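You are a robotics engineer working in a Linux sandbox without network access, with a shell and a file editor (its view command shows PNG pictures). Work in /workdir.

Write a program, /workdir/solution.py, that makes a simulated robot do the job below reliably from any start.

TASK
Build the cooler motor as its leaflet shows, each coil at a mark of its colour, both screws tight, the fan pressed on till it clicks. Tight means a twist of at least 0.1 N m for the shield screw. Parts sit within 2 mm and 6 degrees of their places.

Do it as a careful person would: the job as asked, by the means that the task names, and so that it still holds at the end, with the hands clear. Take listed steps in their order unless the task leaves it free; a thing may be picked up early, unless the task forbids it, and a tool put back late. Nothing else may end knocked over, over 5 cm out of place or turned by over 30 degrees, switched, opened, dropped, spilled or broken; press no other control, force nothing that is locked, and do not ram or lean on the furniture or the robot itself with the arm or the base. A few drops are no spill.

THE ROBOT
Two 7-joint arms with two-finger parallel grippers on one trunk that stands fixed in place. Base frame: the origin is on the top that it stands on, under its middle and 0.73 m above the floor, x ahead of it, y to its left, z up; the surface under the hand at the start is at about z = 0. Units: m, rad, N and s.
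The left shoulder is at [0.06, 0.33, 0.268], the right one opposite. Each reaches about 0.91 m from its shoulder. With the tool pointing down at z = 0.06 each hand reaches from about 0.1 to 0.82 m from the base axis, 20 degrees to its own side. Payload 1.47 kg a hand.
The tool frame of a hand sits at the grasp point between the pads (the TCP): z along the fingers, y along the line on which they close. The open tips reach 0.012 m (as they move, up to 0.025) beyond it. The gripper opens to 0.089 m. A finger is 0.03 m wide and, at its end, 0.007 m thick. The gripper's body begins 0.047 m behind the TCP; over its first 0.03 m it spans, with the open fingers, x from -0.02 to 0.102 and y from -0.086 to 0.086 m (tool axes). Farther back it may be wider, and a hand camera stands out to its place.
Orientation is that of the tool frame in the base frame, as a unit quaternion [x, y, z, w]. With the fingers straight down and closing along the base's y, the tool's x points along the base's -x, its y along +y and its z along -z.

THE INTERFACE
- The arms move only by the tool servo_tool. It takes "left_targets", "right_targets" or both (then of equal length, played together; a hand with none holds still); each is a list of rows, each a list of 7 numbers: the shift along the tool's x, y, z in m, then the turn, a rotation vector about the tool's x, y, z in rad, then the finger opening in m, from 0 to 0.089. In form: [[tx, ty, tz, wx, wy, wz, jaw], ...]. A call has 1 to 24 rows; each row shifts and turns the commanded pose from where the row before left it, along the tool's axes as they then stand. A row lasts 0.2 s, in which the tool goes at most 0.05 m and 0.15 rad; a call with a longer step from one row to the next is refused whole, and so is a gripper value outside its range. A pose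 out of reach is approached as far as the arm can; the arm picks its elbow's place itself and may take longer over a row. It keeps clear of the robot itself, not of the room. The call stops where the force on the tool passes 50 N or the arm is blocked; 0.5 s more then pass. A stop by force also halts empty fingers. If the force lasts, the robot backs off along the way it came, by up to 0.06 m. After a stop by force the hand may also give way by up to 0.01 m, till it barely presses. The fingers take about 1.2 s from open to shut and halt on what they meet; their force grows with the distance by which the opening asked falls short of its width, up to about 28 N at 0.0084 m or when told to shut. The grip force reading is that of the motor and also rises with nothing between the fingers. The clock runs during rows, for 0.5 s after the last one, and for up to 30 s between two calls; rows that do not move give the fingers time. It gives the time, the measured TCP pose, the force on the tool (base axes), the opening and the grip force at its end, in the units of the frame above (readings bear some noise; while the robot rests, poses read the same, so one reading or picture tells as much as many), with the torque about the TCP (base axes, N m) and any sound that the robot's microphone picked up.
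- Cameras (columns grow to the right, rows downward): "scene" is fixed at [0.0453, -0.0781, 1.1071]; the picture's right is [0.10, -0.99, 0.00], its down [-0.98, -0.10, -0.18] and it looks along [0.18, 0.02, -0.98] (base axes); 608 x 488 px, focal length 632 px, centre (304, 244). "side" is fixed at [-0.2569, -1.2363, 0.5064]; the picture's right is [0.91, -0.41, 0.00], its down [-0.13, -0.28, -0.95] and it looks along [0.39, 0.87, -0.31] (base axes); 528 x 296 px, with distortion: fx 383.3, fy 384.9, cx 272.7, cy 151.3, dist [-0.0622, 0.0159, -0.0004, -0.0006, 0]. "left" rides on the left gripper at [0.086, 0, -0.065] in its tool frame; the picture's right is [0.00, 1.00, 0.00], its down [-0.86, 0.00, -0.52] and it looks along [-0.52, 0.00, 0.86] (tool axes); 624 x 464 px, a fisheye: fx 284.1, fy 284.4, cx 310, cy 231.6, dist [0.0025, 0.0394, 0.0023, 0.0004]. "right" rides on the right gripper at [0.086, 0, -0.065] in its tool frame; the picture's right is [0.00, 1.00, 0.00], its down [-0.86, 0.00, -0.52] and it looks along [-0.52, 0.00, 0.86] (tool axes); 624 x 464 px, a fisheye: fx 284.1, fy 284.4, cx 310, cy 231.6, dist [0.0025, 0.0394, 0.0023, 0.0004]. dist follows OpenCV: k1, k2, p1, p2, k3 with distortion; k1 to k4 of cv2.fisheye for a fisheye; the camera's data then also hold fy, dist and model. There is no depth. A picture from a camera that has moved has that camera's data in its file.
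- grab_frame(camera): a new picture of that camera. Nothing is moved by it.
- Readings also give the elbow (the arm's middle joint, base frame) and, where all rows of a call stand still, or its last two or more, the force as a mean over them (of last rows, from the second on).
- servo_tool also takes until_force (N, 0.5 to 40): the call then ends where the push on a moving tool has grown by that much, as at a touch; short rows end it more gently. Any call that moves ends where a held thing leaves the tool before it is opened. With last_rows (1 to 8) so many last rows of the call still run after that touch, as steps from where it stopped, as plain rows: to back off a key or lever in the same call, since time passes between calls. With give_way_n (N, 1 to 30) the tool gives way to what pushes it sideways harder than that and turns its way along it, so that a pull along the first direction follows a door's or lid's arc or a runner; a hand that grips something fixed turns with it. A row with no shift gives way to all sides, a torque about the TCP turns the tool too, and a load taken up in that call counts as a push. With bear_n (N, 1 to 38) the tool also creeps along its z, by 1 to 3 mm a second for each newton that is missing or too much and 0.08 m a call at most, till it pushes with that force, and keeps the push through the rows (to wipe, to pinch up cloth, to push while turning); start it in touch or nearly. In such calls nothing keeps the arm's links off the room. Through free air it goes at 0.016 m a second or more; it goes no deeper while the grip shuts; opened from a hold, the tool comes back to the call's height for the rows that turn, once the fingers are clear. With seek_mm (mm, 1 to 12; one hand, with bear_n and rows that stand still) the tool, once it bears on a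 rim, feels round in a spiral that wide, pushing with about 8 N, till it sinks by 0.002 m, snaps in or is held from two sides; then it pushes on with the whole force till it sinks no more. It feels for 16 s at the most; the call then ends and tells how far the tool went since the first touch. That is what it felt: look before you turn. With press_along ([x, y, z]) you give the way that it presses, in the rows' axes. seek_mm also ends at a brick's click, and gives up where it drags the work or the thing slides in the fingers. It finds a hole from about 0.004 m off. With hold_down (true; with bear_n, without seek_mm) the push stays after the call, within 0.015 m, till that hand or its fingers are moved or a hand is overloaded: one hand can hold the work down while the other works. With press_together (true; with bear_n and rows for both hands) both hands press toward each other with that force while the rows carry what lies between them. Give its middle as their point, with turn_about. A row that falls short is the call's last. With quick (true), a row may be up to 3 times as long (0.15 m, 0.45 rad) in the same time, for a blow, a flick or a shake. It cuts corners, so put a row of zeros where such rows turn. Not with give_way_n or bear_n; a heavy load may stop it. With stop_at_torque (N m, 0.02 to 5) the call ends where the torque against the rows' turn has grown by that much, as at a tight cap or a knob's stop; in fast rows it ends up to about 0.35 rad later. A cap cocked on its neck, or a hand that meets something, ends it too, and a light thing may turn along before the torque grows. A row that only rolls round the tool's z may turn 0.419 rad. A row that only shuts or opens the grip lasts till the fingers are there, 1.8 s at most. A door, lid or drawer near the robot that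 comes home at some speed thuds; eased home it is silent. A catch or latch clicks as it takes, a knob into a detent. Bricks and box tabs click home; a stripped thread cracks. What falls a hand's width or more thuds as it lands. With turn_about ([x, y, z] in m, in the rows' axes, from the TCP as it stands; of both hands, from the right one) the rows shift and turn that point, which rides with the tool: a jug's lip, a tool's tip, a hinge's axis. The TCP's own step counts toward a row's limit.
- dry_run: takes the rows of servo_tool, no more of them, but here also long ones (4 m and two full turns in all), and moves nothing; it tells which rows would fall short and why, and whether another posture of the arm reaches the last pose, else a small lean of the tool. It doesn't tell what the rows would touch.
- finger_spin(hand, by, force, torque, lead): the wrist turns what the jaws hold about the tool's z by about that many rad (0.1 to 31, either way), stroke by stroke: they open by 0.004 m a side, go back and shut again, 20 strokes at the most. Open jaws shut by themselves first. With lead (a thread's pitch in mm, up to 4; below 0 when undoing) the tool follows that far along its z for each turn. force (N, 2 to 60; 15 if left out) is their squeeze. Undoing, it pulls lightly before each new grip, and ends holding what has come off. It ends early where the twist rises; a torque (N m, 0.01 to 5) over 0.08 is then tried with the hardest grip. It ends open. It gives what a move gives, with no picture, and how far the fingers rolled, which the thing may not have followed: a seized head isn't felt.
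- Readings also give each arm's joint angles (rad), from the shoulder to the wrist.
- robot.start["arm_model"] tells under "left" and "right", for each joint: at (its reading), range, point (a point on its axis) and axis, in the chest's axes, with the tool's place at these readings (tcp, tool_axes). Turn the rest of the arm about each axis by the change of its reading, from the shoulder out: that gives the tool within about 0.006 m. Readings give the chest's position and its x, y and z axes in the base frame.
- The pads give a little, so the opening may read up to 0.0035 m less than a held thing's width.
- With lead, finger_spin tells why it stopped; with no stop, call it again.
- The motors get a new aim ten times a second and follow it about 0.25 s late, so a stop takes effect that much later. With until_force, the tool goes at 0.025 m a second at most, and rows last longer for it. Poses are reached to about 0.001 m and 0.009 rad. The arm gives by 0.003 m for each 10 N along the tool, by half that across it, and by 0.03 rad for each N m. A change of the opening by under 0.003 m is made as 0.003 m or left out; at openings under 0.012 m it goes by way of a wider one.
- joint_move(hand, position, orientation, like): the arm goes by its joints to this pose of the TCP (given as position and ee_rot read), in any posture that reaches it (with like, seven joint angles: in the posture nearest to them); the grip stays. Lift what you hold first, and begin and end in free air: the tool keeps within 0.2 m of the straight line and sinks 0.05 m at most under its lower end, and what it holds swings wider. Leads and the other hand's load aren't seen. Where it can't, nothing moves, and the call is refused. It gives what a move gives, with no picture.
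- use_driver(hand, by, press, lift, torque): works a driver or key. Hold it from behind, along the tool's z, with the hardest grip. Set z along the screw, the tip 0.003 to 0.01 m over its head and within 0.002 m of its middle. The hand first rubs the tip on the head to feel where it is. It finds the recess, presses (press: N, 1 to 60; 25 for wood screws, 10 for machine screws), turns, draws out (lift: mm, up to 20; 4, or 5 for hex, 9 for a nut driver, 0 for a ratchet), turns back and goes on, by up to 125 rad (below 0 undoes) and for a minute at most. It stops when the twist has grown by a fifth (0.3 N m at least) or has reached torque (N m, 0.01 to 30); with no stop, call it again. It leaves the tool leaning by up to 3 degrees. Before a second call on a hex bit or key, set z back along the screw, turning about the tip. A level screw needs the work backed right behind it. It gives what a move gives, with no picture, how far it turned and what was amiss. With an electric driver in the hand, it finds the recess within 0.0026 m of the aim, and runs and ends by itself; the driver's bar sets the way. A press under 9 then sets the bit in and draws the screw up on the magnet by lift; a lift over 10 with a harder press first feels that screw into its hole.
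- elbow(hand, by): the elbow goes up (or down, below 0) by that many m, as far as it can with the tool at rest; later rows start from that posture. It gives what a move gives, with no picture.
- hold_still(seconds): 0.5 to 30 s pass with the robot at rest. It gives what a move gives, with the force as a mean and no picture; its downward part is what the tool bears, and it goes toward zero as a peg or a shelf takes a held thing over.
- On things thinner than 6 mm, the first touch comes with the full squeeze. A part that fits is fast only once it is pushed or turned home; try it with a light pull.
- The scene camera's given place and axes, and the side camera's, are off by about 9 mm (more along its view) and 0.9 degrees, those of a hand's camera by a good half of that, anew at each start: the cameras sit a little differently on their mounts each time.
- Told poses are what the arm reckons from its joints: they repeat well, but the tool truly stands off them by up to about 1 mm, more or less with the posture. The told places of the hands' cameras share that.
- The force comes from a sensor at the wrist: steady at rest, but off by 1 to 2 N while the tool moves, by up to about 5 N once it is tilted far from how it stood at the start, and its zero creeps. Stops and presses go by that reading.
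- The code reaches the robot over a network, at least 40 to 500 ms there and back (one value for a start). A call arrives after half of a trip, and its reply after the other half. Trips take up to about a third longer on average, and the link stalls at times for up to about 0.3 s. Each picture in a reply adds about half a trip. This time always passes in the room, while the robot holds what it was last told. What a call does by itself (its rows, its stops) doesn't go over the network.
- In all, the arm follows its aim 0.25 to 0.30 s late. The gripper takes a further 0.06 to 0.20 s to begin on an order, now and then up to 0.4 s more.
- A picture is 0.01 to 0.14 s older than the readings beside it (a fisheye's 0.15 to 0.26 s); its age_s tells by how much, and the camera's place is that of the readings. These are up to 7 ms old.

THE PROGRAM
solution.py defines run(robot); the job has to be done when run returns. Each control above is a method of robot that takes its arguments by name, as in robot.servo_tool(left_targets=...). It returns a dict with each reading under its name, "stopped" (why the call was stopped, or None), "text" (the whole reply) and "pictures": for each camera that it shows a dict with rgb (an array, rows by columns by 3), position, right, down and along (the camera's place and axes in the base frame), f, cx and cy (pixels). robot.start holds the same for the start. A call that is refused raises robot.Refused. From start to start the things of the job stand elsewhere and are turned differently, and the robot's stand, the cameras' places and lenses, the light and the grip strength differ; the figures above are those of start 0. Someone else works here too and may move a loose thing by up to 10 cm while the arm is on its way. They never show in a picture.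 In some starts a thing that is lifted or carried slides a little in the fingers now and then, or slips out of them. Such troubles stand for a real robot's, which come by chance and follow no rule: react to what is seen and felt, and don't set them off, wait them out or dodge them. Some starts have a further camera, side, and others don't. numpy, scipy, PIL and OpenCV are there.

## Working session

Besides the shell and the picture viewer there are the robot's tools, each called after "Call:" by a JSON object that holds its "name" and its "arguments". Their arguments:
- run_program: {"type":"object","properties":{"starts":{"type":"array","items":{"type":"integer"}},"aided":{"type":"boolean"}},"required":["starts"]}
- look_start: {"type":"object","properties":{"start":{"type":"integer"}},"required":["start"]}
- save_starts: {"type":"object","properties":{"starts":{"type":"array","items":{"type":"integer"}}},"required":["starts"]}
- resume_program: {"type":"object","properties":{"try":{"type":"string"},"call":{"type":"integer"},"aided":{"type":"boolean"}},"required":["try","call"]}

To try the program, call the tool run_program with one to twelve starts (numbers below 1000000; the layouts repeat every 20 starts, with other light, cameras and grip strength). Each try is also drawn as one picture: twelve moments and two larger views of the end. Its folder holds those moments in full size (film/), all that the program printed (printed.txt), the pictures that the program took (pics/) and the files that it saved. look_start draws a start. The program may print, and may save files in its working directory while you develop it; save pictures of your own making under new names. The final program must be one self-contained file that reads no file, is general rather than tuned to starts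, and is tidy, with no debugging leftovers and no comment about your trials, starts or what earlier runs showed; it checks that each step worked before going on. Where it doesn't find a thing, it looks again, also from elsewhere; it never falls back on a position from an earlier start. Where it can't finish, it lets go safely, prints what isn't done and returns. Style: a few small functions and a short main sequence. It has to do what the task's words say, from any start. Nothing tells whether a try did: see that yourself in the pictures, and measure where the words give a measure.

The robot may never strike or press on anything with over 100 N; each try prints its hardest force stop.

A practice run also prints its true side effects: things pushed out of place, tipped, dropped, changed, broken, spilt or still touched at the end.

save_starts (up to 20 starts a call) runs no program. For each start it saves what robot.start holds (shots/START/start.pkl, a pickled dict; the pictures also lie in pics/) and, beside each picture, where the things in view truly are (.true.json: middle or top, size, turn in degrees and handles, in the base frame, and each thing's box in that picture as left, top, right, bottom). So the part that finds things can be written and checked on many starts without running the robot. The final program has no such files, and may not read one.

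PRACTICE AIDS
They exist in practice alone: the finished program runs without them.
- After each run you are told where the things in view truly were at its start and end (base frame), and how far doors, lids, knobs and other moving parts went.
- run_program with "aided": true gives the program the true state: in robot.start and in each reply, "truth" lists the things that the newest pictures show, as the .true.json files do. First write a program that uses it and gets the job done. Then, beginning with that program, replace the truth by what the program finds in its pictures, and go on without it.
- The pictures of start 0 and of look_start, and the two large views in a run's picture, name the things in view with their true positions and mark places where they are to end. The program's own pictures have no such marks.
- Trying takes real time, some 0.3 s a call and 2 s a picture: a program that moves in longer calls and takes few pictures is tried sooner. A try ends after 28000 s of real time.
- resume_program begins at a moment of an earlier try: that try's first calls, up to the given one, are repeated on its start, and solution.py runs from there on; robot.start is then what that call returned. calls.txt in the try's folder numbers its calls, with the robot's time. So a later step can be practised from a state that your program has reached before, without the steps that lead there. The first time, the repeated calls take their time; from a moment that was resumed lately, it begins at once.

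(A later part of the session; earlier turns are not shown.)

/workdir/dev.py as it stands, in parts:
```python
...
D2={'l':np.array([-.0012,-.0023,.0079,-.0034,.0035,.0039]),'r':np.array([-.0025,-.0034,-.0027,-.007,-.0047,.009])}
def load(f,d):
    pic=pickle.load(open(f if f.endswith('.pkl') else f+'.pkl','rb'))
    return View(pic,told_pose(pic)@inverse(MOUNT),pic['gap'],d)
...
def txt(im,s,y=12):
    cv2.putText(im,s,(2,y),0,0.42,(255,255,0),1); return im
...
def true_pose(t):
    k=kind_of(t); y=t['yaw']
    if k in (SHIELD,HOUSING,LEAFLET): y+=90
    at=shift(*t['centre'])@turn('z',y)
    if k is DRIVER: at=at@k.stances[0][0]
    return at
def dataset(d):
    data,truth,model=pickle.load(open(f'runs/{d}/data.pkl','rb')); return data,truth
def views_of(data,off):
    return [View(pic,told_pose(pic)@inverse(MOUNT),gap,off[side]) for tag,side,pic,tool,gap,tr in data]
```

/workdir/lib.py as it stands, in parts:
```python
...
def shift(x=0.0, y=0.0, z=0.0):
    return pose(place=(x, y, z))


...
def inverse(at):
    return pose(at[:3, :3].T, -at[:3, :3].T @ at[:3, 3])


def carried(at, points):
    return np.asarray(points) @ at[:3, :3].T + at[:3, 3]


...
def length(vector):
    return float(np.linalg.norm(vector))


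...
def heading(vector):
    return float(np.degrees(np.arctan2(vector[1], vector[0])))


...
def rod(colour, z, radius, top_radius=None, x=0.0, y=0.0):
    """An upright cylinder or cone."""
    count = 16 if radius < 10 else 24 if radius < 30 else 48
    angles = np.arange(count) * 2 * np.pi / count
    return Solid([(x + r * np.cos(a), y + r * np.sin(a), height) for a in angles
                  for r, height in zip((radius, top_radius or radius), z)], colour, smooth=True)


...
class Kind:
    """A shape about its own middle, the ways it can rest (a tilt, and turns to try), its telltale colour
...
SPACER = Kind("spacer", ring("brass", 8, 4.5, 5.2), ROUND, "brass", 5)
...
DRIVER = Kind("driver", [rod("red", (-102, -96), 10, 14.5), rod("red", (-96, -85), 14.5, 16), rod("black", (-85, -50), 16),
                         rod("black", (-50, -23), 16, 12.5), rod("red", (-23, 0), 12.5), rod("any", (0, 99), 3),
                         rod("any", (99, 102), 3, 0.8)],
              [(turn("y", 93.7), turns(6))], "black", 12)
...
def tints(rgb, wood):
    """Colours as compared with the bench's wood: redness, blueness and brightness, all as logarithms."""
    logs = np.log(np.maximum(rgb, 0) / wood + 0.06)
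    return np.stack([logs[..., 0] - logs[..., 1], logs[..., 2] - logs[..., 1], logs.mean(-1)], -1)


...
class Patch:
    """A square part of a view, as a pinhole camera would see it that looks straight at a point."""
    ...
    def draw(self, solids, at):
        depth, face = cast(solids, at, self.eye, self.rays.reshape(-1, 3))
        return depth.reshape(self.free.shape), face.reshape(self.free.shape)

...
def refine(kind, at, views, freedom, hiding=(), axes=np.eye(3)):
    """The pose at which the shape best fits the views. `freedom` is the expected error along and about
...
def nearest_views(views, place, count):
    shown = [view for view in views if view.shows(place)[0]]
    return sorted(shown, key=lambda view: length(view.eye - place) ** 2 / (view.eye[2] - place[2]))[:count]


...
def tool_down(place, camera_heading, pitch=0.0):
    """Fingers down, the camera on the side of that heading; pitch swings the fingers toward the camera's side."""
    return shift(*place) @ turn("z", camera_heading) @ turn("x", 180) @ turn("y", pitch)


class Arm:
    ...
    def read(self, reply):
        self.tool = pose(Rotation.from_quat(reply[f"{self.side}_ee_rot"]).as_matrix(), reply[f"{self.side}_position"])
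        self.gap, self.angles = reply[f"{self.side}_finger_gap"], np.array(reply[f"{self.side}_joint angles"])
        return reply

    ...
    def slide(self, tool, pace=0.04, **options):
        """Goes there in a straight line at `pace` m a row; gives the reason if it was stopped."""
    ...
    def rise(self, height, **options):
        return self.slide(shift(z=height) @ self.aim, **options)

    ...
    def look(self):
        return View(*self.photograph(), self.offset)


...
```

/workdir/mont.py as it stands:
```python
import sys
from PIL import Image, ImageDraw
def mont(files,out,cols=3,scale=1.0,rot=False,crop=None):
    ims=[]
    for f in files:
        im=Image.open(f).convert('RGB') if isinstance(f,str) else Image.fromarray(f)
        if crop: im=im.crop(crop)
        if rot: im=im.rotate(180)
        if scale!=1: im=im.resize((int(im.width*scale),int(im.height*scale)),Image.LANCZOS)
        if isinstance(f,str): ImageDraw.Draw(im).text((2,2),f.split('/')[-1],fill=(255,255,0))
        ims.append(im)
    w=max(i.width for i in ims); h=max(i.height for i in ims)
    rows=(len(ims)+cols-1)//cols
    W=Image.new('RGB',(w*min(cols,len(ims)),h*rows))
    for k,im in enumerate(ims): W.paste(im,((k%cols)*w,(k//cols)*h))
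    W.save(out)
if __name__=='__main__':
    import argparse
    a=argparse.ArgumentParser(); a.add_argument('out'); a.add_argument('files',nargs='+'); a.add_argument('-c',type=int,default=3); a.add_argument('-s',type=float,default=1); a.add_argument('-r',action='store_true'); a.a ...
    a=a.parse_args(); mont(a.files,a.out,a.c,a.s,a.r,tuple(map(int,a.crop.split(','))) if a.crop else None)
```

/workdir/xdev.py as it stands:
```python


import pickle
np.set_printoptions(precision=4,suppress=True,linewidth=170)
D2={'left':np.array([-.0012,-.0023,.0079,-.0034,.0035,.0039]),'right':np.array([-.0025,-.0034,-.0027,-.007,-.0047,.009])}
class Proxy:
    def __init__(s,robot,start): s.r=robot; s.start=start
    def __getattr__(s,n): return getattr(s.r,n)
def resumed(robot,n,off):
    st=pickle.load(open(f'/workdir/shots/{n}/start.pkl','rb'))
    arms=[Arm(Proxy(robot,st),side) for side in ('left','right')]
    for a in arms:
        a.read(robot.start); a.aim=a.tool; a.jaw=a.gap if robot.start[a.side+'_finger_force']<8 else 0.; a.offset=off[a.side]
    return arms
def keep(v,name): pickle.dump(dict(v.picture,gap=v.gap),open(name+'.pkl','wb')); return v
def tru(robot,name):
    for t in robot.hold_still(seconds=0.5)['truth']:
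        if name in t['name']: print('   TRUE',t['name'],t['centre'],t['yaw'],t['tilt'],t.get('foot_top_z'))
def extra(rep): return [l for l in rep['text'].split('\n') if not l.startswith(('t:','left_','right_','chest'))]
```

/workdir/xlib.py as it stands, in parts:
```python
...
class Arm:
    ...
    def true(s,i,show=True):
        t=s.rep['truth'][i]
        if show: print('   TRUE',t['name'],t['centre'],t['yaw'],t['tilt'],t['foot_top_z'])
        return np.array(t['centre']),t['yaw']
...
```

Call:
{"name": "resume_program", "arguments": {"try": "014_start2", "call": 423, "aided": true}}

```text
start 2: the program ran to its end; ended at 744 s after 44 calls; force stops 0; side effects: cm driver is still touched; picture: runs/018_start2/film.png
truly, at the start (base frame, m): blued spring washer middle [0.24, -0.172, 0.015], turned -90.0 degrees; sealed motor bearing middle [0.24, -0.227, 0.018], turned -90.0 degrees; red pole coil middle [0.095, 0.012, 0.02], turned -175.0 degrees; yellow pole coil middle [0.315, 0.139, 0.02], turned 35.0 degrees; red pole coil middle [0.201, 0.061, 0.02], turned 92.0 degrees; yellow pole coil middle [0.251, 0.21, 0.02], turned 17.0 degrees; red pole coil middle [0.135, 0.133, 0.02], turned 54.0 degrees; yellow pole coil middle [0.255, 0.146, 0.02], turned -119.0 degrees; red pole coil middle [0.204, 0.364, 0.02], turned -127.0 degrees; yellow pole coil middle [0.393, 0.289, 0.02], turned -18.0 degrees; cage rotor middle [0.168, -0.107, 0.042], turned -63.0 degrees; brass rotor spacer middle [0.227, 0.01, 0.005], turned 99.0 degrees; sealed motor bearing middle [0.24, -0.283, 0.018], turned -90.0 degrees; upper motor shield middle [0.435, 0.175, 0.013], turned -10.0 degrees; black water slinger middle [0.466, -0.048, 0.003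], turned -112.0 degrees; shield screw middle [0.498, -0.203, 0.004], turned 91.0 degrees
truly, at the end (base frame, m): red pole coil middle [0.12, -0.063, 0.02], turned -179.0 degrees; red pole coil middle [0.166, 0.106, 0.012], turned 52.0 degrees; yellow pole coil middle [0.255, 0.146, 0.02], turned -119.0 degrees; red pole coil middle [0.204, 0.364, 0.02], turned -127.0 degrees; cage rotor middle [0.355, 0.01, 0.049], turned -63.0 degrees; brass rotor spacer middle [0.225, -0.025, 0.005], turned -99.0 degrees; upper motor shield middle [0.355, 0.011, 0.055], turned -90.0 degrees; black water slinger middle [0.466, -0.048, 0.003], turned -112.0 degrees; shield screw middle [0.355, -0.056, 0.048], turned -116.0 degrees; shield screw middle [0.355, 0.076, 0.048], turned 75.0 degrees; cream cooling fan middle [0.534, 0.377, 0.01], turned -59.0 degrees; red cross screwdriver middle [0.355, -0.062, 0.153], turned 137.0 degrees; cooler motor frame middle [0.355, 0.01, 0.021], turned -90.0 degrees; cooler motor leaflet middle [0.629, 0.01, 0.133], turned -90.0 degrees
2229] head [353.8648  76.6315  60.    ] tool z [ 0.0036  0.0053 -1.    ]
stopped in row 14 (left hand): the force on the tool changed by as much as was asked; the commanded pose now lies on the row's line, as far along as the tool got
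tip z at touch 0.05650458507372483
   TRUE shield screw [0.355, -0.056, 0.048] -116.0 0 [0.036, 0.06]
   TRUE shield screw [0.355, 0.076, 0.048] 75.0 0 [0.036, 0.06]
   TRUE red cross screwdriver [0.356, 0.068, 0.161] -72.0 89 [0.058, 0.263]
d10 tip [353.6303  76.5563  67.2989] in tool [ -2.5828  -6.1477 185.7033] head [354.3252  77.5226  60.    ] tool z [ 0.0037  0.0053 -1.    ]
d11 tip [350.8209  77.2003  67.452 ] in tool [ -5.9798  -5.8514 185.6731] head [355.0125  76.6456  60.    ] tool z [ 0.0035  0.0055 -1.    ]
d12 tip [353.054   76.8476  67.3641] in tool [ -8.1161  -5.618  185.6238] head [356.0098  76.7643  60.    ] tool z [ 0.0033  0.0055 -1.    ]
645.9 ['turned: 0.0', 'stopped: the bit has found no recess'] [-0.0263 -0.0543 -0.9982] [0.355  0.0785 0.0013]
   TRUE shield screw [0.355, -0.056, 0.048] -116.0 0 [0.036, 0.06]
   TRUE shield screw [0.355, 0.076, 0.048] 75.0 0 [0.036, 0.06]
   TRUE red cross screwdriver [0.361, 0.071, 0.102] -101.0 84 [-0.001, 0.206]
b-1 tip [355.8891 -55.4597  79.7633] in tool [ -8.2617  -5.567  185.5618] head [354.4622 -55.7288  60.    ] tool z [ 0.0032 -0.0015 -1.    ]
c-1 tip [352.5185 -56.4538  68.202 ] in tool [ -9.5644  -5.0943 185.5144] head [355.1603 -56.238   60.    ] tool z [ 0.0029 -0.0015 -1.    ]
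None
tip z at touch 0.05135699523363452
   TRUE shield screw [0.355, -0.056, 0.048] -116.0 0 [0.036, 0.06]
   TRUE shield screw [0.355, 0.076, 0.048] 75.0 0 [0.036, 0.06]
   TRUE red cross screwdriver [0.365, -0.063, 0.152] -92.0 88 [0.049, 0.254]
d-10 tip [356.7522 -56.3088  67.168 ] in tool [ -9.1502  -4.86   176.8485] head [355.3805 -56.0725  60.    ] tool z [ 0.0031 -0.002  -1.    ]
d-11 tip [355.7306 -56.8062  67.106 ] in tool [ -8.7477  -4.9021 176.8167] head [358.077  -58.9526  60.    ] tool z [ 0.0042 -0.0014 -1.    ]
d-12 tip [359.081  -58.3343  67.6296] in tool [ -8.1417  -4.9198 176.7818] head [359.3699 -59.2887  59.9999] tool z [ 0.0036 -0.002  -1.    ]
741.1 ['turned: 0.82', 'stopped: the bit has left its recess'] [-0.04    0.0399 -0.9984] [ 0.3614 -0.0663  0.0098]
   TRUE shield screw [0.355, -0.056, 0.048] -116.0 0 [0.036, 0.06]
   TRUE shield screw [0.355, 0.076, 0.048] 75.0 0 [0.036, 0.06]
   TRUE red cross screwdriver [0.354, -0.063, 0.102] 138.0 86 [-0.002, 0.206]
```

```bash
cd /workdir; cat runs/018_start2/printed.txt | head -16 | cut -c1-250; cat > t15.py <<'E'
from dev import *
import sys
ims=[]
for f in sys.argv[2:]:
    v=load(f'runs/{sys.argv[1]}/{f}',D2['l'])
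    c=np.array([.355,.0103+(-.066 if '-' in f else .066),.06])
    p=Patch(v,c,0.025,300); im=np.clip(255*(np.maximum(p.rgb,0)/255)**(1/1.4),0,255).astype(np.uint8); ims.append(txt(np.ascontiguousarray(im[::-1,::-1]),f))
mont(ims,'v/a.jpg',5,1)
E
OMP_NUM_THREADS=1 python3 t15.py 018_start2 b1 c1 d10 d11 d12 b-1 c-1 d-10 d-11 d-12
```

```text
   TRUE shield screw [0.355, -0.056, 0.048] -116.0 0 [0.036, 0.06]
   TRUE shield screw [0.355, 0.076, 0.048] 75.0 0 [0.036, 0.06]
   TRUE red cross screwdriver [0.354, 0.063, 0.167] -68.0 89 [0.065, 0.27]
[[ 1.      0.      0.002  -0.0019]
 [ 0.      0.9993 -0.0367 -0.0069]
 [-0.002   0.0367  0.9993  0.1893]
 [ 0.      0.      0.      1.    ]]
b1 tip [356.0196  77.68    80.6082] in tool [ -1.4014  -6.676  189.2452] head [354.7768  76.1904  60.    ] tool z [ 0.0032  0.0047 -1.    ]
c1 tip [353.0767  75.7252  68.3538] in tool [ -2.6963  -6.4982 189.2229] head [353.8648  76.6315  60.    ] tool z [ 0.0036  0.0053 -1.    ]
stopped in row 14 (left hand): the force on the tool changed by as much as was asked; the commanded pose now lies on the row's line, as far along as the tool got
tip z at touch 0.05650458507372483
   TRUE shield screw [0.355, -0.056, 0.048] -116.0 0 [0.036, 0.06]
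   TRUE shield screw [0.355, 0.076, 0.048] 75.0 0 [0.036, 0.06]
   TRUE red cross screwdriver [0.356, 0.068, 0.161] -72.0 89 [0.058, 0.263]
d10 tip [353.6303  76.5563  67.2989] in tool [ -2.5828  -6.1477 185.7033] head [354.3252  77.5226  60.    ] tool z [ 0.0037  0.0053 -1.    ]
d11 tip [350.8209  77.2003  67.452 ] in tool [ -5.9798  -5.8514 185.6731] head [355.0125  76.6456  60.    ] tool z [ 0.0035  0.0055 -1.    ]
```

View /workdir/v/a.jpg

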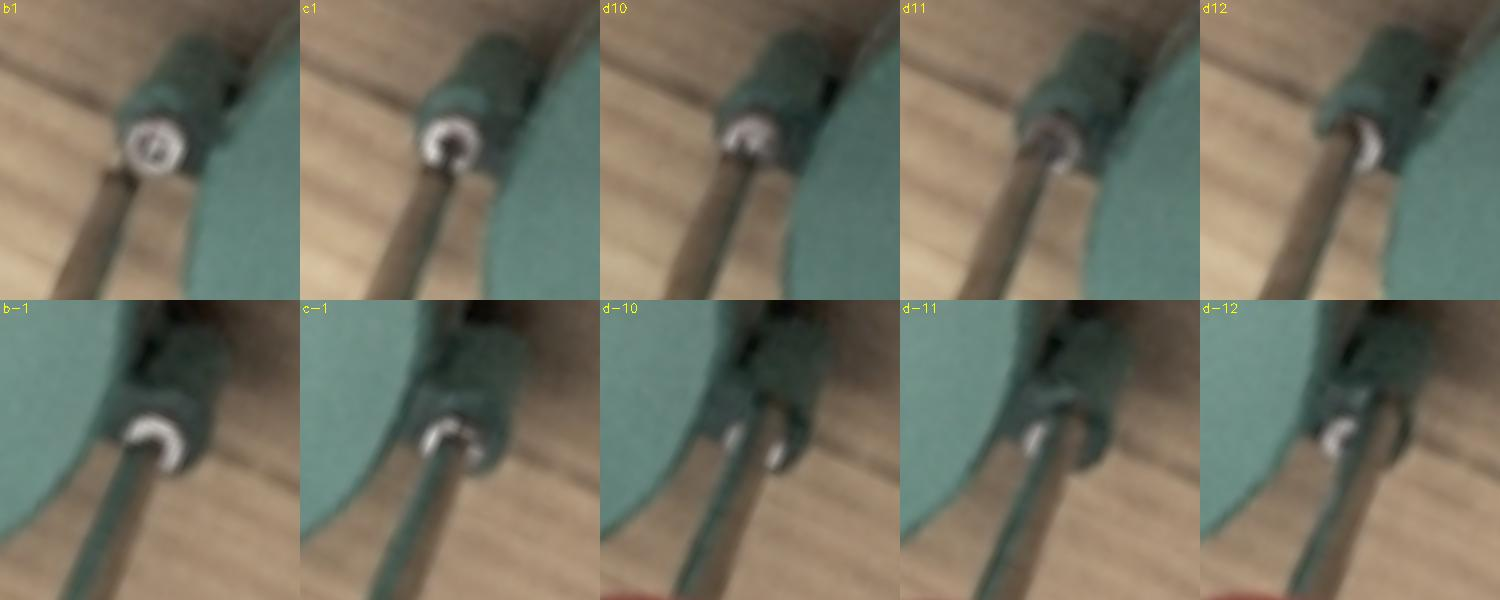

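```bash
cd /workdir
cat > x1.py <<'E'
BIT=Kind("bit",[rod("any",(-25,17),3),rod("any",(17,20),3,1.2)],[])
HEAD=Kind("head",[rod("screw",(-4,0),5.5)],[])
def run(robot):
    L,R=resumed(robot,2,D2)
    H=np.array([0.355,0.0103]); tip=shift(0,0,.187)
    for sg in (1,-1):
        head=shift(H[0],H[1]+sg*.066,0.060)
        T=tool_down((0,0,0),0); T=shift(*(head[:3,3]+[0,0,.025]-carried(T,tip[:3,3])))@T
        L.slide(shift(z=.03)@T); L.slide(T)
        v=keep(L.look(),f'a{sg}')
        at=v.tool@tip@shift(z=-.102)
        for k in range(2): at=refine(DRIVER,at,[v],(4,4,1,3,3,0.01),axes=v.tool[:3,:3])
        print('whole',(inverse(v.tool)@at@shift(z=.102))[:3,3]*1000)
        at=refine(BIT,at@shift(z=.082),[v],(1.5,1.5,0.01,.3,.3,0.01),axes=v.tool[:3,:3])@shift(z=.02)
        head=refine(HEAD,head,[v],(2,2,0.01,.01,.01,.01)); tip=inverse(v.tool)@at
        print('tip',tip[:3,3]*1000,'head',head[:3,3]*1000)
        L.slide(shift(*(head[:3,3]+[0,0,.006]-at[:3,3]))@L.aim)
        v=keep(L.look(),f'b{sg}'); print('aimed',(v.tool@tip)[:3,3]*1000)
        for n in range(5):
            rep=L.read(robot.use_driver(hand='left',by=100,press=10,lift=4,torque=0.2)); L.aim=L.tool
            print(rep['t'],extra(rep),L.tool[:3,2],heading(L.tool[:3,0]),carried(L.tool,tip[:3,3]))
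            tru(robot,'screw'); keep(L.look(),f'e{sg}{n}')
            if rep['stopped']: break
        L.rise(0.05)
E
cat lib.py xdev.py x1.py > solution.py
```

```text
(no output)
```

Call:
{"name": "resume_program", "arguments": {"try": "014_start2", "call": 423, "aided": true}}

```text
start 2: the program ran to its end; ended at 803 s after 27 calls; force stops 0; side effects: cm driver is still touched; picture: runs/019_start2/film.png
truly, at the start (base frame, m): blued spring washer middle [0.24, -0.172, 0.015], turned -90.0 degrees; sealed motor bearing middle [0.24, -0.227, 0.018], turned -90.0 degrees; red pole coil middle [0.095, 0.012, 0.02], turned -175.0 degrees; yellow pole coil middle [0.315, 0.139, 0.02], turned 35.0 degrees; red pole coil middle [0.201, 0.061, 0.02], turned 92.0 degrees; yellow pole coil middle [0.251, 0.21, 0.02], turned 17.0 degrees; red pole coil middle [0.135, 0.133, 0.02], turned 54.0 degrees; yellow pole coil middle [0.255, 0.146, 0.02], turned -119.0 degrees; red pole coil middle [0.204, 0.364, 0.02], turned -127.0 degrees; yellow pole coil middle [0.393, 0.289, 0.02], turned -18.0 degrees; cage rotor middle [0.168, -0.107, 0.042], turned -63.0 degrees; brass rotor spacer middle [0.227, 0.01, 0.005], turned 99.0 degrees; sealed motor bearing middle [0.24, -0.283, 0.018], turned -90.0 degrees; upper motor shield middle [0.435, 0.175, 0.013], turned -10.0 degrees; black water slinger middle [0.466, -0.048, 0.003], turned -112.0 degrees; shield screw middle [0.498, -0.203, 0.004], turned 91.0 degrees
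truly, at the end (base frame, m): red pole coil middle [0.12, -0.063, 0.02], turned -179.0 degrees; red pole coil middle [0.166, 0.106, 0.012], turned 52.0 degrees; yellow pole coil middle [0.255, 0.146, 0.02], turned -119.0 degrees; red pole coil middle [0.204, 0.364, 0.02], turned -127.0 degrees; cage rotor middle [0.355, 0.01, 0.049], turned -63.0 degrees; brass rotor spacer middle [0.225, -0.025, 0.005], turned -99.0 degrees; upper motor shield middle [0.355, 0.01, 0.055], turned -90.0 degrees; black water slinger middle [0.466, -0.048, 0.003], turned -112.0 degrees; shield screw middle [0.355, -0.056, 0.048], turned 90.0 degrees; shield screw middle [0.355, 0.076, 0.042], turned 39.0 degrees; cream cooling fan middle [0.534, 0.377, 0.01], turned -59.0 degrees; red cross screwdriver middle [0.365, -0.065, 0.208], turned -66.0 degrees; cooler motor frame middle [0.355, 0.01, 0.021], turned -90.0 degrees; cooler motor leaflet middle [0.629, 0.01, 0.133], turned -90.0 degrees
whole [ -3.8987  -6.3366 184.0477]
tip [ -5.1127  -6.6337 184.0483] head [354.9065  76.4092  60.    ]
aimed [353.8965  77.2709  66.1627]
631.0 ['turned: 9.495'] [-0.0006  0.034  -0.9994] 175.1884983689345 [0.3585 0.0765 0.0666]
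   TRUE shield screw [0.355, -0.056, 0.048] -116.0 0 [0.036, 0.06]
   TRUE shield screw [0.355, 0.076, 0.047] -93.0 0 [0.035, 0.059]
   TRUE red cross screwdriver [0.355, 0.082, 0.166] 84.0 86 [0.063, 0.269]
691.1 ['turned: 21.118'] [ 0.0073  0.0288 -0.9996] -169.21602407551077 [0.3597 0.0767 0.0634]
   TRUE shield screw [0.355, -0.056, 0.048] -116.0 0 [0.036, 0.06]
   TRUE shield screw [0.355, 0.076, 0.043] 141.0 0 [0.031, 0.055]
   TRUE red cross screwdriver [0.352, 0.082, 0.162] 88.0 86 [0.059, 0.265]
744.7 ['turned: 8.447'] [ 0.0066  0.0178 -0.9998] 176.4424114993186 [0.3588 0.07   0.0668]
   TRUE shield screw [0.355, -0.056, 0.048] -116.0 0 [0.036, 0.06]
   TRUE shield screw [0.355, 0.076, 0.042] 55.0 0 [0.03, 0.054]
   TRUE red cross screwdriver [0.353, 0.079, 0.16] 87.0 86 [0.057, 0.263]
754.6 ['turned: 0.908', 'stopped: the twist has grown'] [-0.0034  0.0064 -1.    ] -56.3065500447405 [0.3578 0.0841 0.0611]
   TRUE shield screw [0.355, -0.056, 0.048] -116.0 0 [0.036, 0.06]
   TRUE shield screw [0.355, 0.076, 0.042] 39.0 0 [0.03, 0.054]
   TRUE red cross screwdriver [0.353, 0.073, 0.153] -148.0 87 [0.051, 0.256]
whole [  3.613   -0.3484 184.5763]
tip [  1.5554  -0.6062 184.5762] head [355.1951 -55.6577  60.    ]
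aimed [355.7727 -55.8219  67.578 ]
800.2 ['turned: 1.937', 'stopped: the bit has slid off the head'] [ 0.021  -0.0346 -0.9992] -3.18897720955525 [ 0.3677 -0.0653  0.0647]
   TRUE shield screw [0.355, -0.056, 0.048] 90.0 0 [0.036, 0.06]
   TRUE shield screw [0.355, 0.076, 0.042] 39.0 0 [0.03, 0.054]
   TRUE red cross screwdriver [0.365, -0.065, 0.158] -66.0 86 [0.054, 0.261]
```

```bash
cd /workdir; cat runs/019_start2/printed.txt | cut -c1-250
```

```text
whole [ -3.8987  -6.3366 184.0477]
tip [ -5.1127  -6.6337 184.0483] head [354.9065  76.4092  60.    ]
aimed [353.8965  77.2709  66.1627]
631.0 ['turned: 9.495'] [-0.0006  0.034  -0.9994] 175.1884983689345 [0.3585 0.0765 0.0666]
   TRUE shield screw [0.355, -0.056, 0.048] -116.0 0 [0.036, 0.06]
   TRUE shield screw [0.355, 0.076, 0.047] -93.0 0 [0.035, 0.059]
   TRUE red cross screwdriver [0.355, 0.082, 0.166] 84.0 86 [0.063, 0.269]
691.1 ['turned: 21.118'] [ 0.0073  0.0288 -0.9996] -169.21602407551077 [0.3597 0.0767 0.0634]
   TRUE shield screw [0.355, -0.056, 0.048] -116.0 0 [0.036, 0.06]
   TRUE shield screw [0.355, 0.076, 0.043] 141.0 0 [0.031, 0.055]
   TRUE red cross screwdriver [0.352, 0.082, 0.162] 88.0 86 [0.059, 0.265]
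744.7 ['turned: 8.447'] [ 0.0066  0.0178 -0.9998] 176.4424114993186 [0.3588 0.07   0.0668]
   TRUE shield screw [0.355, -0.056, 0.048] -116.0 0 [0.036, 0.06]
   TRUE shield screw [0.355, 0.076, 0.042] 55.0 0 [0.03, 0.054]
   TRUE red cross screwdriver [0.353, 0.079, 0.16] 87.0 86 [0.057, 0.263]
754.6 ['turned: 0.908', 'stopped: the twist has grown'] [-0.0034  0.0064 -1.    ] -56.3065500447405 [0.3578 0.0841 0.0611]
   TRUE shield screw [0.355, -0.056, 0.048] -116.0 0 [0.036, 0.06]
   TRUE shield screw [0.355, 0.076, 0.042] 39.0 0 [0.03, 0.054]
   TRUE red cross screwdriver [0.353, 0.073, 0.153] -148.0 87 [0.051, 0.256]
whole [  3.613   -0.3484 184.5763]
tip [  1.5554  -0.6062 184.5762] head [355.1951 -55.6577  60.    ]
aimed [355.7727 -55.8219  67.578 ]
800.2 ['turned: 1.937', 'stopped: the bit has slid off the head'] [ 0.021  -0.0346 -0.9992] -3.18897720955525 [ 0.3677 -0.0653  0.0647]
   TRUE shield screw [0.355, -0.056, 0.048] 90.0 0 [0.036, 0.06]
   TRUE shield screw [0.355, 0.076, 0.042] 39.0 0 [0.03, 0.054]
   TRUE red cross screwdriver [0.365, -0.065, 0.158] -66.0 86 [0.054, 0.261]
```

```bash
cd /workdir
python3 - <<'E'
import json,glob,pickle,numpy as np
for s in range(20):
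    t=json.load(open(glob.glob(f'/workdir/shots/{s}/pics/*scene.true.json')[0])); t=t if isinstance(t,list) else t.get('things',t)
    st=pickle.load(open(f'/workdir/shots/{s}/start.pkl','rb'))
    w=[x for x in st.get('truth',t) if 'washer' in x['name']]
    print(s,w and w[0]['centre'],st['left_position'],st['right_position'],list(st['pictures']),np.round(st['arm_model']['left']['point'][0],3))
E
```

```text
0 [0.24, -0.272, 0.015] [0.461, -0.0404, 0.2272] [0.4071, -0.4951, 0.2958] ['scene', 'right', 'left', 'side'] [0.06 0.33 0.  ]
1 [0.24, -0.372, 0.015] [0.4546, -0.0884, 0.2752] [0.1863, -0.7101, 0.304] ['scene', 'right', 'left', 'side'] [0.06 0.33 0.  ]
2 [0.24, -0.172, 0.015] [0.3754, 0.1116, 0.3162] [0.427, -0.2714, 0.3284] ['scene', 'right', 'left', 'side'] [0.06 0.33 0.  ]
3 [0.19, -0.122, 0.015] [0.421, 0.1927, 0.2976] [0.3727, -0.1189, 0.3401] ['scene', 'right', 'left', 'side'] [0.06 0.33 0.  ]
4 [0.24, -0.222, 0.015] [0.3904, 0.0311, 0.3168] [0.3778, -0.2674, 0.3527] ['scene', 'right', 'left', 'side'] [0.06 0.33 0.  ]
5 [0.24, -0.272, 0.015] [0.4625, -0.0043, 0.3022] [0.4194, -0.4682, 0.3501] ['scene', 'right', 'left', 'side'] [0.06 0.33 0.  ]
6 [0.24, -0.372, 0.015] [0.4577, -0.0698, 0.2272] [0.0686, -0.7305, 0.3023] ['scene', 'right', 'left', 'side'] [0.06 0.33 0.  ]
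7 [0.24, -0.172, 0.015] [0.4422, 0.1364, 0.2685] [0.411, -0.213, 0.2581] ['scene', 'right', 'left', 'side'] [0.06 0.33 0.  ]
8 [0.19, -0.172, 0.015] [0.3898, 0.0408, 0.3061] [0.4339, -0.3298, 0.3063] ['scene', 'right', 'left', 'side'] [0.06 0.33 0.  ]
9 [0.19, -0.122, 0.015] [0.395, 0.2413, 0.3134] [0.5495, -0.3303, 0.3133] ['scene', 'right', 'left', 'side'] [0.06 0.33 0.  ]
10 [0.24, -0.172, 0.015] [0.3645, 0.1441, 0.3334] [0.3757, -0.1068, 0.3059] ['scene', 'right', 'left', 'side'] [0.06 0.33 0.  ]
11 [0.24, -0.172, 0.015] [0.4456, 0.1249, 0.2808] [0.3563, -0.163, 0.3219] ['scene', 'right', 'left', 'side'] [0.06 0.33 0.  ]
12 [0.24, -0.272, 0.015] [0.4629, 0.0168, 0.3465] [0.4205, -0.3702, 0.3022] ['scene', 'right', 'left', 'side'] [0.06 0.33 0.  ]
13 [0.24, -0.472, 0.015] [0.4931, -0.0011, 0.2739] [0.068, -0.7303, 0.3572] ['scene', 'right', 'left', 'side'] [0.06 0.33 0.  ]
14 [0.19, -0.172, 0.015] [0.3891, 0.0456, 0.3104] [0.3908, -0.2484, 0.3209] ['scene', 'right', 'left', 'side'] [0.06 0.33 0.  ]
15 [0.24, -0.272, 0.015] [0.4621, -0.0259, 0.2735] [0.3435, -0.3097, 0.3432] ['scene', 'right', 'left', 'side'] [0.06 0.33 0.  ]
16 [0.24, -0.272, 0.015] [0.4589, 0.0612, 0.2277] [0.4173, -0.4081, 0.332] ['scene', 'right', 'left', 'side'] [0.06 0.33 0.  ]
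17 [0.24, -0.172, 0.015] [0.4533, 0.2344, 0.2654] [0.3725, -0.1216, 0.3539] ['scene', 'right', 'left', 'side'] [0.06 0.33 0.  ]
18 [0.24, -0.272, 0.015] [0.461, 0.0427, 0.25] [0.4025, -0.4255, 0.2629] ['scene', 'right', 'left', 'side'] [0.06 0.33 0.  ]
19 [0.24, -0.172, 0.015] [0.4496, 0.1076, 0.2781] [0.4832, -0.3612, 0.2521] ['scene', 'right', 'left', 'side'] [0.06 0.33 0.  ]
```

```bash
cd /workdir; python3 mont.py v/a.jpg shots/13/pics/*scene.png shots/13/pics/*side.png shots/13/pics/*left.png shots/1/pics/*scene.png shots/1/pics/*side.png shots/1/pics/*left.png -c 3 -s 0.9
```

```text
(no output)
```

View /workdir/v/a.jpg

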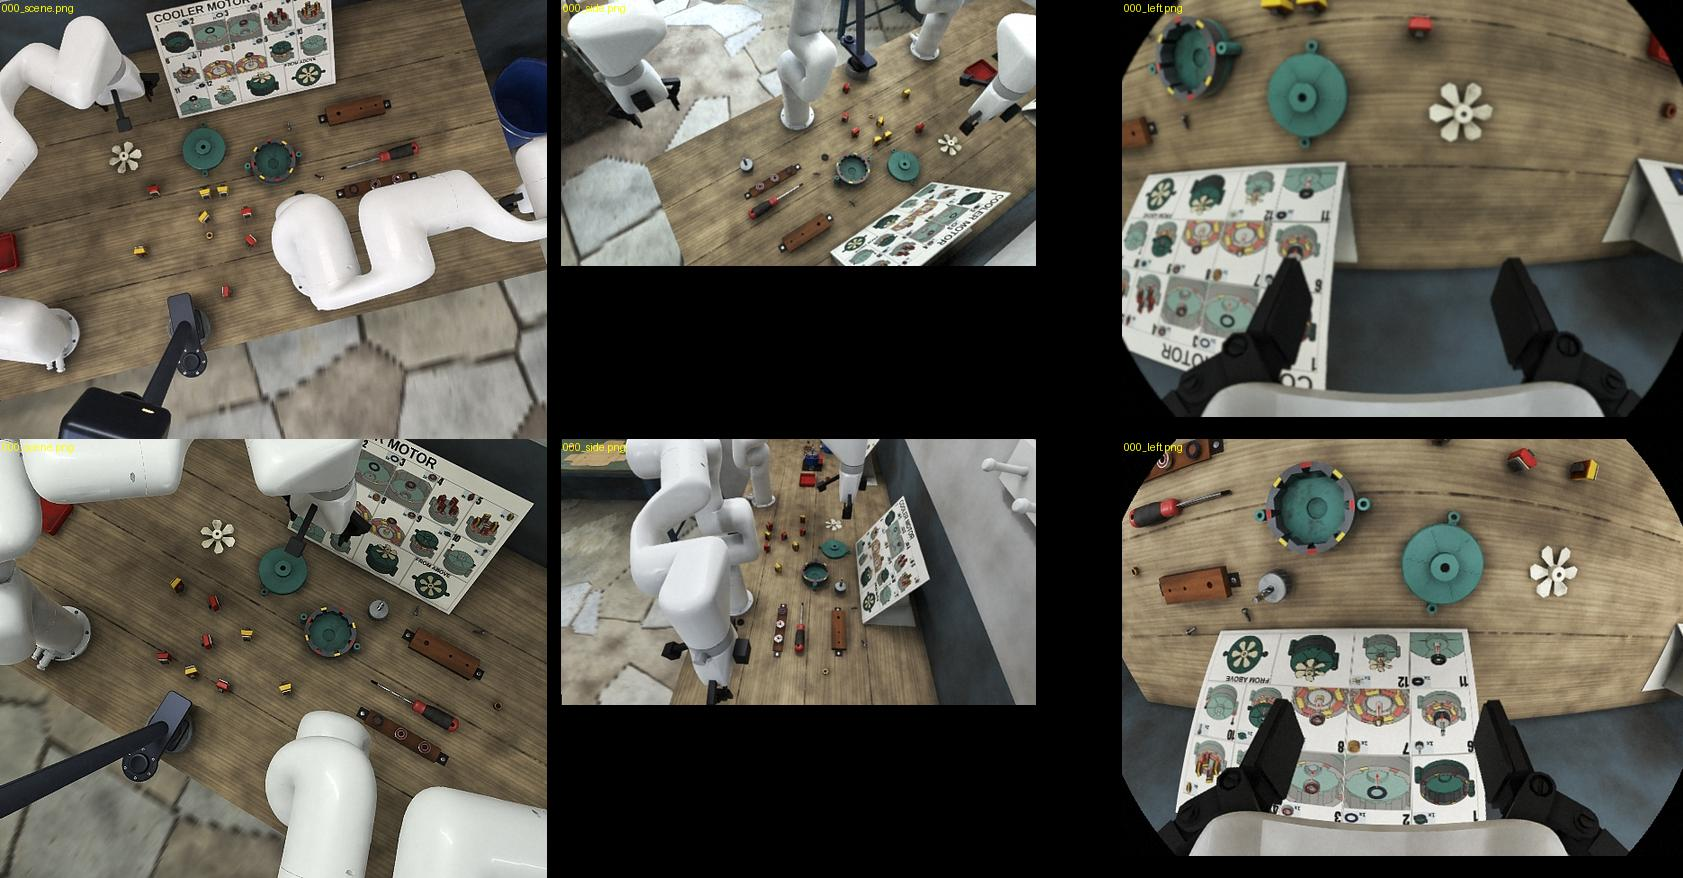

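```bash
cd /workdir; cat > t16.py <<'E'
from dev import *
OFF=pickle.load(open('off.pkl','rb')); ims=[]
for d in OFF:
    data,truth=dataset(d); t=[t for t in truth if 'spacer' in t['name']]
    if not t: continue
    at=true_pose(t[0]); data=[x for x in data if x[0].startswith('survey') or 'spacer' in x[0]]
    vs=nearest_views(views_of(data,OFF[d]),at[:3,3],6)
    for v in vs:
        p=Patch(v,at[:3,3],0.016,160); dep,f=p.draw(SPACER.solids,at); col=SPACER.colours[f]; up=np.r_[SPACER.normals[:,2]>.5,False][f]; tn=tints(p.rgb,v.wood)
        print(d,round(length(v.eye-at[:3,3]),2),*[np.median(tn[m],0).round(2) if m.any() else None for m in ((col=='brass')&up,(col=='brass')&~up,col=='hole')])
        ims.append(np.clip(p.rgb,0,255).astype(np.uint8))
    ims+=[np.zeros((160,160,3),np.uint8)]*(6-len(vs))
mont(ims,'v/a.jpg',6,1)
E
OMP_NUM_THREADS=1 python3 t16.py
```

```text
017_start24 0.15 [ 0.11 -0.2  -0.06] [ 0.19 -0.38 -0.92] [ 0.24 -0.51 -1.79]
017_start24 0.23 [ 0.04 -0.16  0.1 ] [ 0.11 -0.31 -0.46] [ 0.13 -0.35 -1.2 ]
017_start24 0.36 [-0.04 -0.05  0.29] [ 0.07 -0.19 -0.38] [ 0.06 -0.29 -0.82]
017_start24 0.38 [ 0.08 -0.14 -0.08] [ 0.16 -0.27 -0.64] [ 0.22 -0.58 -1.16]
017_start24 0.41 [ 0.08 -0.12  0.  ] [ 0.16 -0.3  -0.63] [ 0.18 -0.42 -0.79]
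017_start24 0.48 [-0.05  0.01  0.27] [ 0.04 -0.14 -0.3 ] [ 0.   -0.18 -0.33]
017_start33 0.14 [ 0.13 -0.2  -0.3 ] [ 0.21 -0.37 -1.01] [ 0.27 -0.32 -2.12]
017_start33 0.22 [ 0.12 -0.17 -0.32] [ 0.18 -0.29 -0.61] [ 0.15 -0.25 -1.37]
017_start33 0.34 [ 0.03 -0.12  0.08] [ 0.1  -0.26 -0.6 ] [ 0.1  -0.34 -1.15]
017_start33 0.4 [ 0.03 -0.09  0.13] [ 0.07 -0.14 -0.05] [ 0.12 -0.27 -0.43]
017_start33 0.44 [ 0.02 -0.07  0.15] [ 0.09 -0.14 -0.21] [ 0.08 -0.18 -0.16]
017_start33 0.44 [ 0.06 -0.09  0.08] [ 0.19 -0.32 -0.72] [ 0.24 -0.58 -1.06]
017_start30 0.16 [ 0.13 -0.23 -0.18] [ 0.18 -0.34 -1.1 ] [ 0.26 -0.33 -1.94]
017_start30 0.24 [ 0.1  -0.2  -0.25] [ 0.15 -0.25 -0.67] [ 0.16 -0.31 -1.67]
017_start30 0.34 [ 0.04 -0.13  0.04] [ 0.03 -0.11 -0.  ] [ 0.09 -0.22 -1.07]
017_start30 0.38 [ 0.03 -0.14  0.09] [ 0.08 -0.21 -0.36] [ 0.13 -0.3  -0.88]
017_start30 0.4 [-0.01 -0.08  0.15] [ 0.07 -0.15 -0.55] [ 0.05 -0.3  -0.66]
017_start30 0.4 [ 0.07 -0.14 -0.08] [ 0.11 -0.19 -0.31] [ 0.15 -0.32 -0.5 ]
017_start16 0.15 [ 0.13 -0.22 -0.43] [ 0.18 -0.33 -0.9 ] [ 0.18 -0.34 -1.49]
017_start16 0.23 [ 0.14 -0.2  -0.64] [ 0.17 -0.24 -0.88] [ 0.23 -0.26 -1.62]
017_start16 0.37 [ 0.12 -0.18 -0.29] [ 0.09 -0.11 -0.62] [ 0.14 -0.26 -1.  ]
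017_start16 0.38 [ 0.04 -0.12  0.09] [ 0.08 -0.19 -0.32] [ 0.11 -0.23 -0.64]
017_start16 0.48 [ 0.11 -0.17 -0.18] [ 0.14 -0.21 -0.53] [ 0.19 -0.38 -0.68]
017_start16 0.5 [ 0.12 -0.18 -0.3 ] [ 0.12 -0.15 -0.47] [ 0.18 -0.34 -0.64]
```

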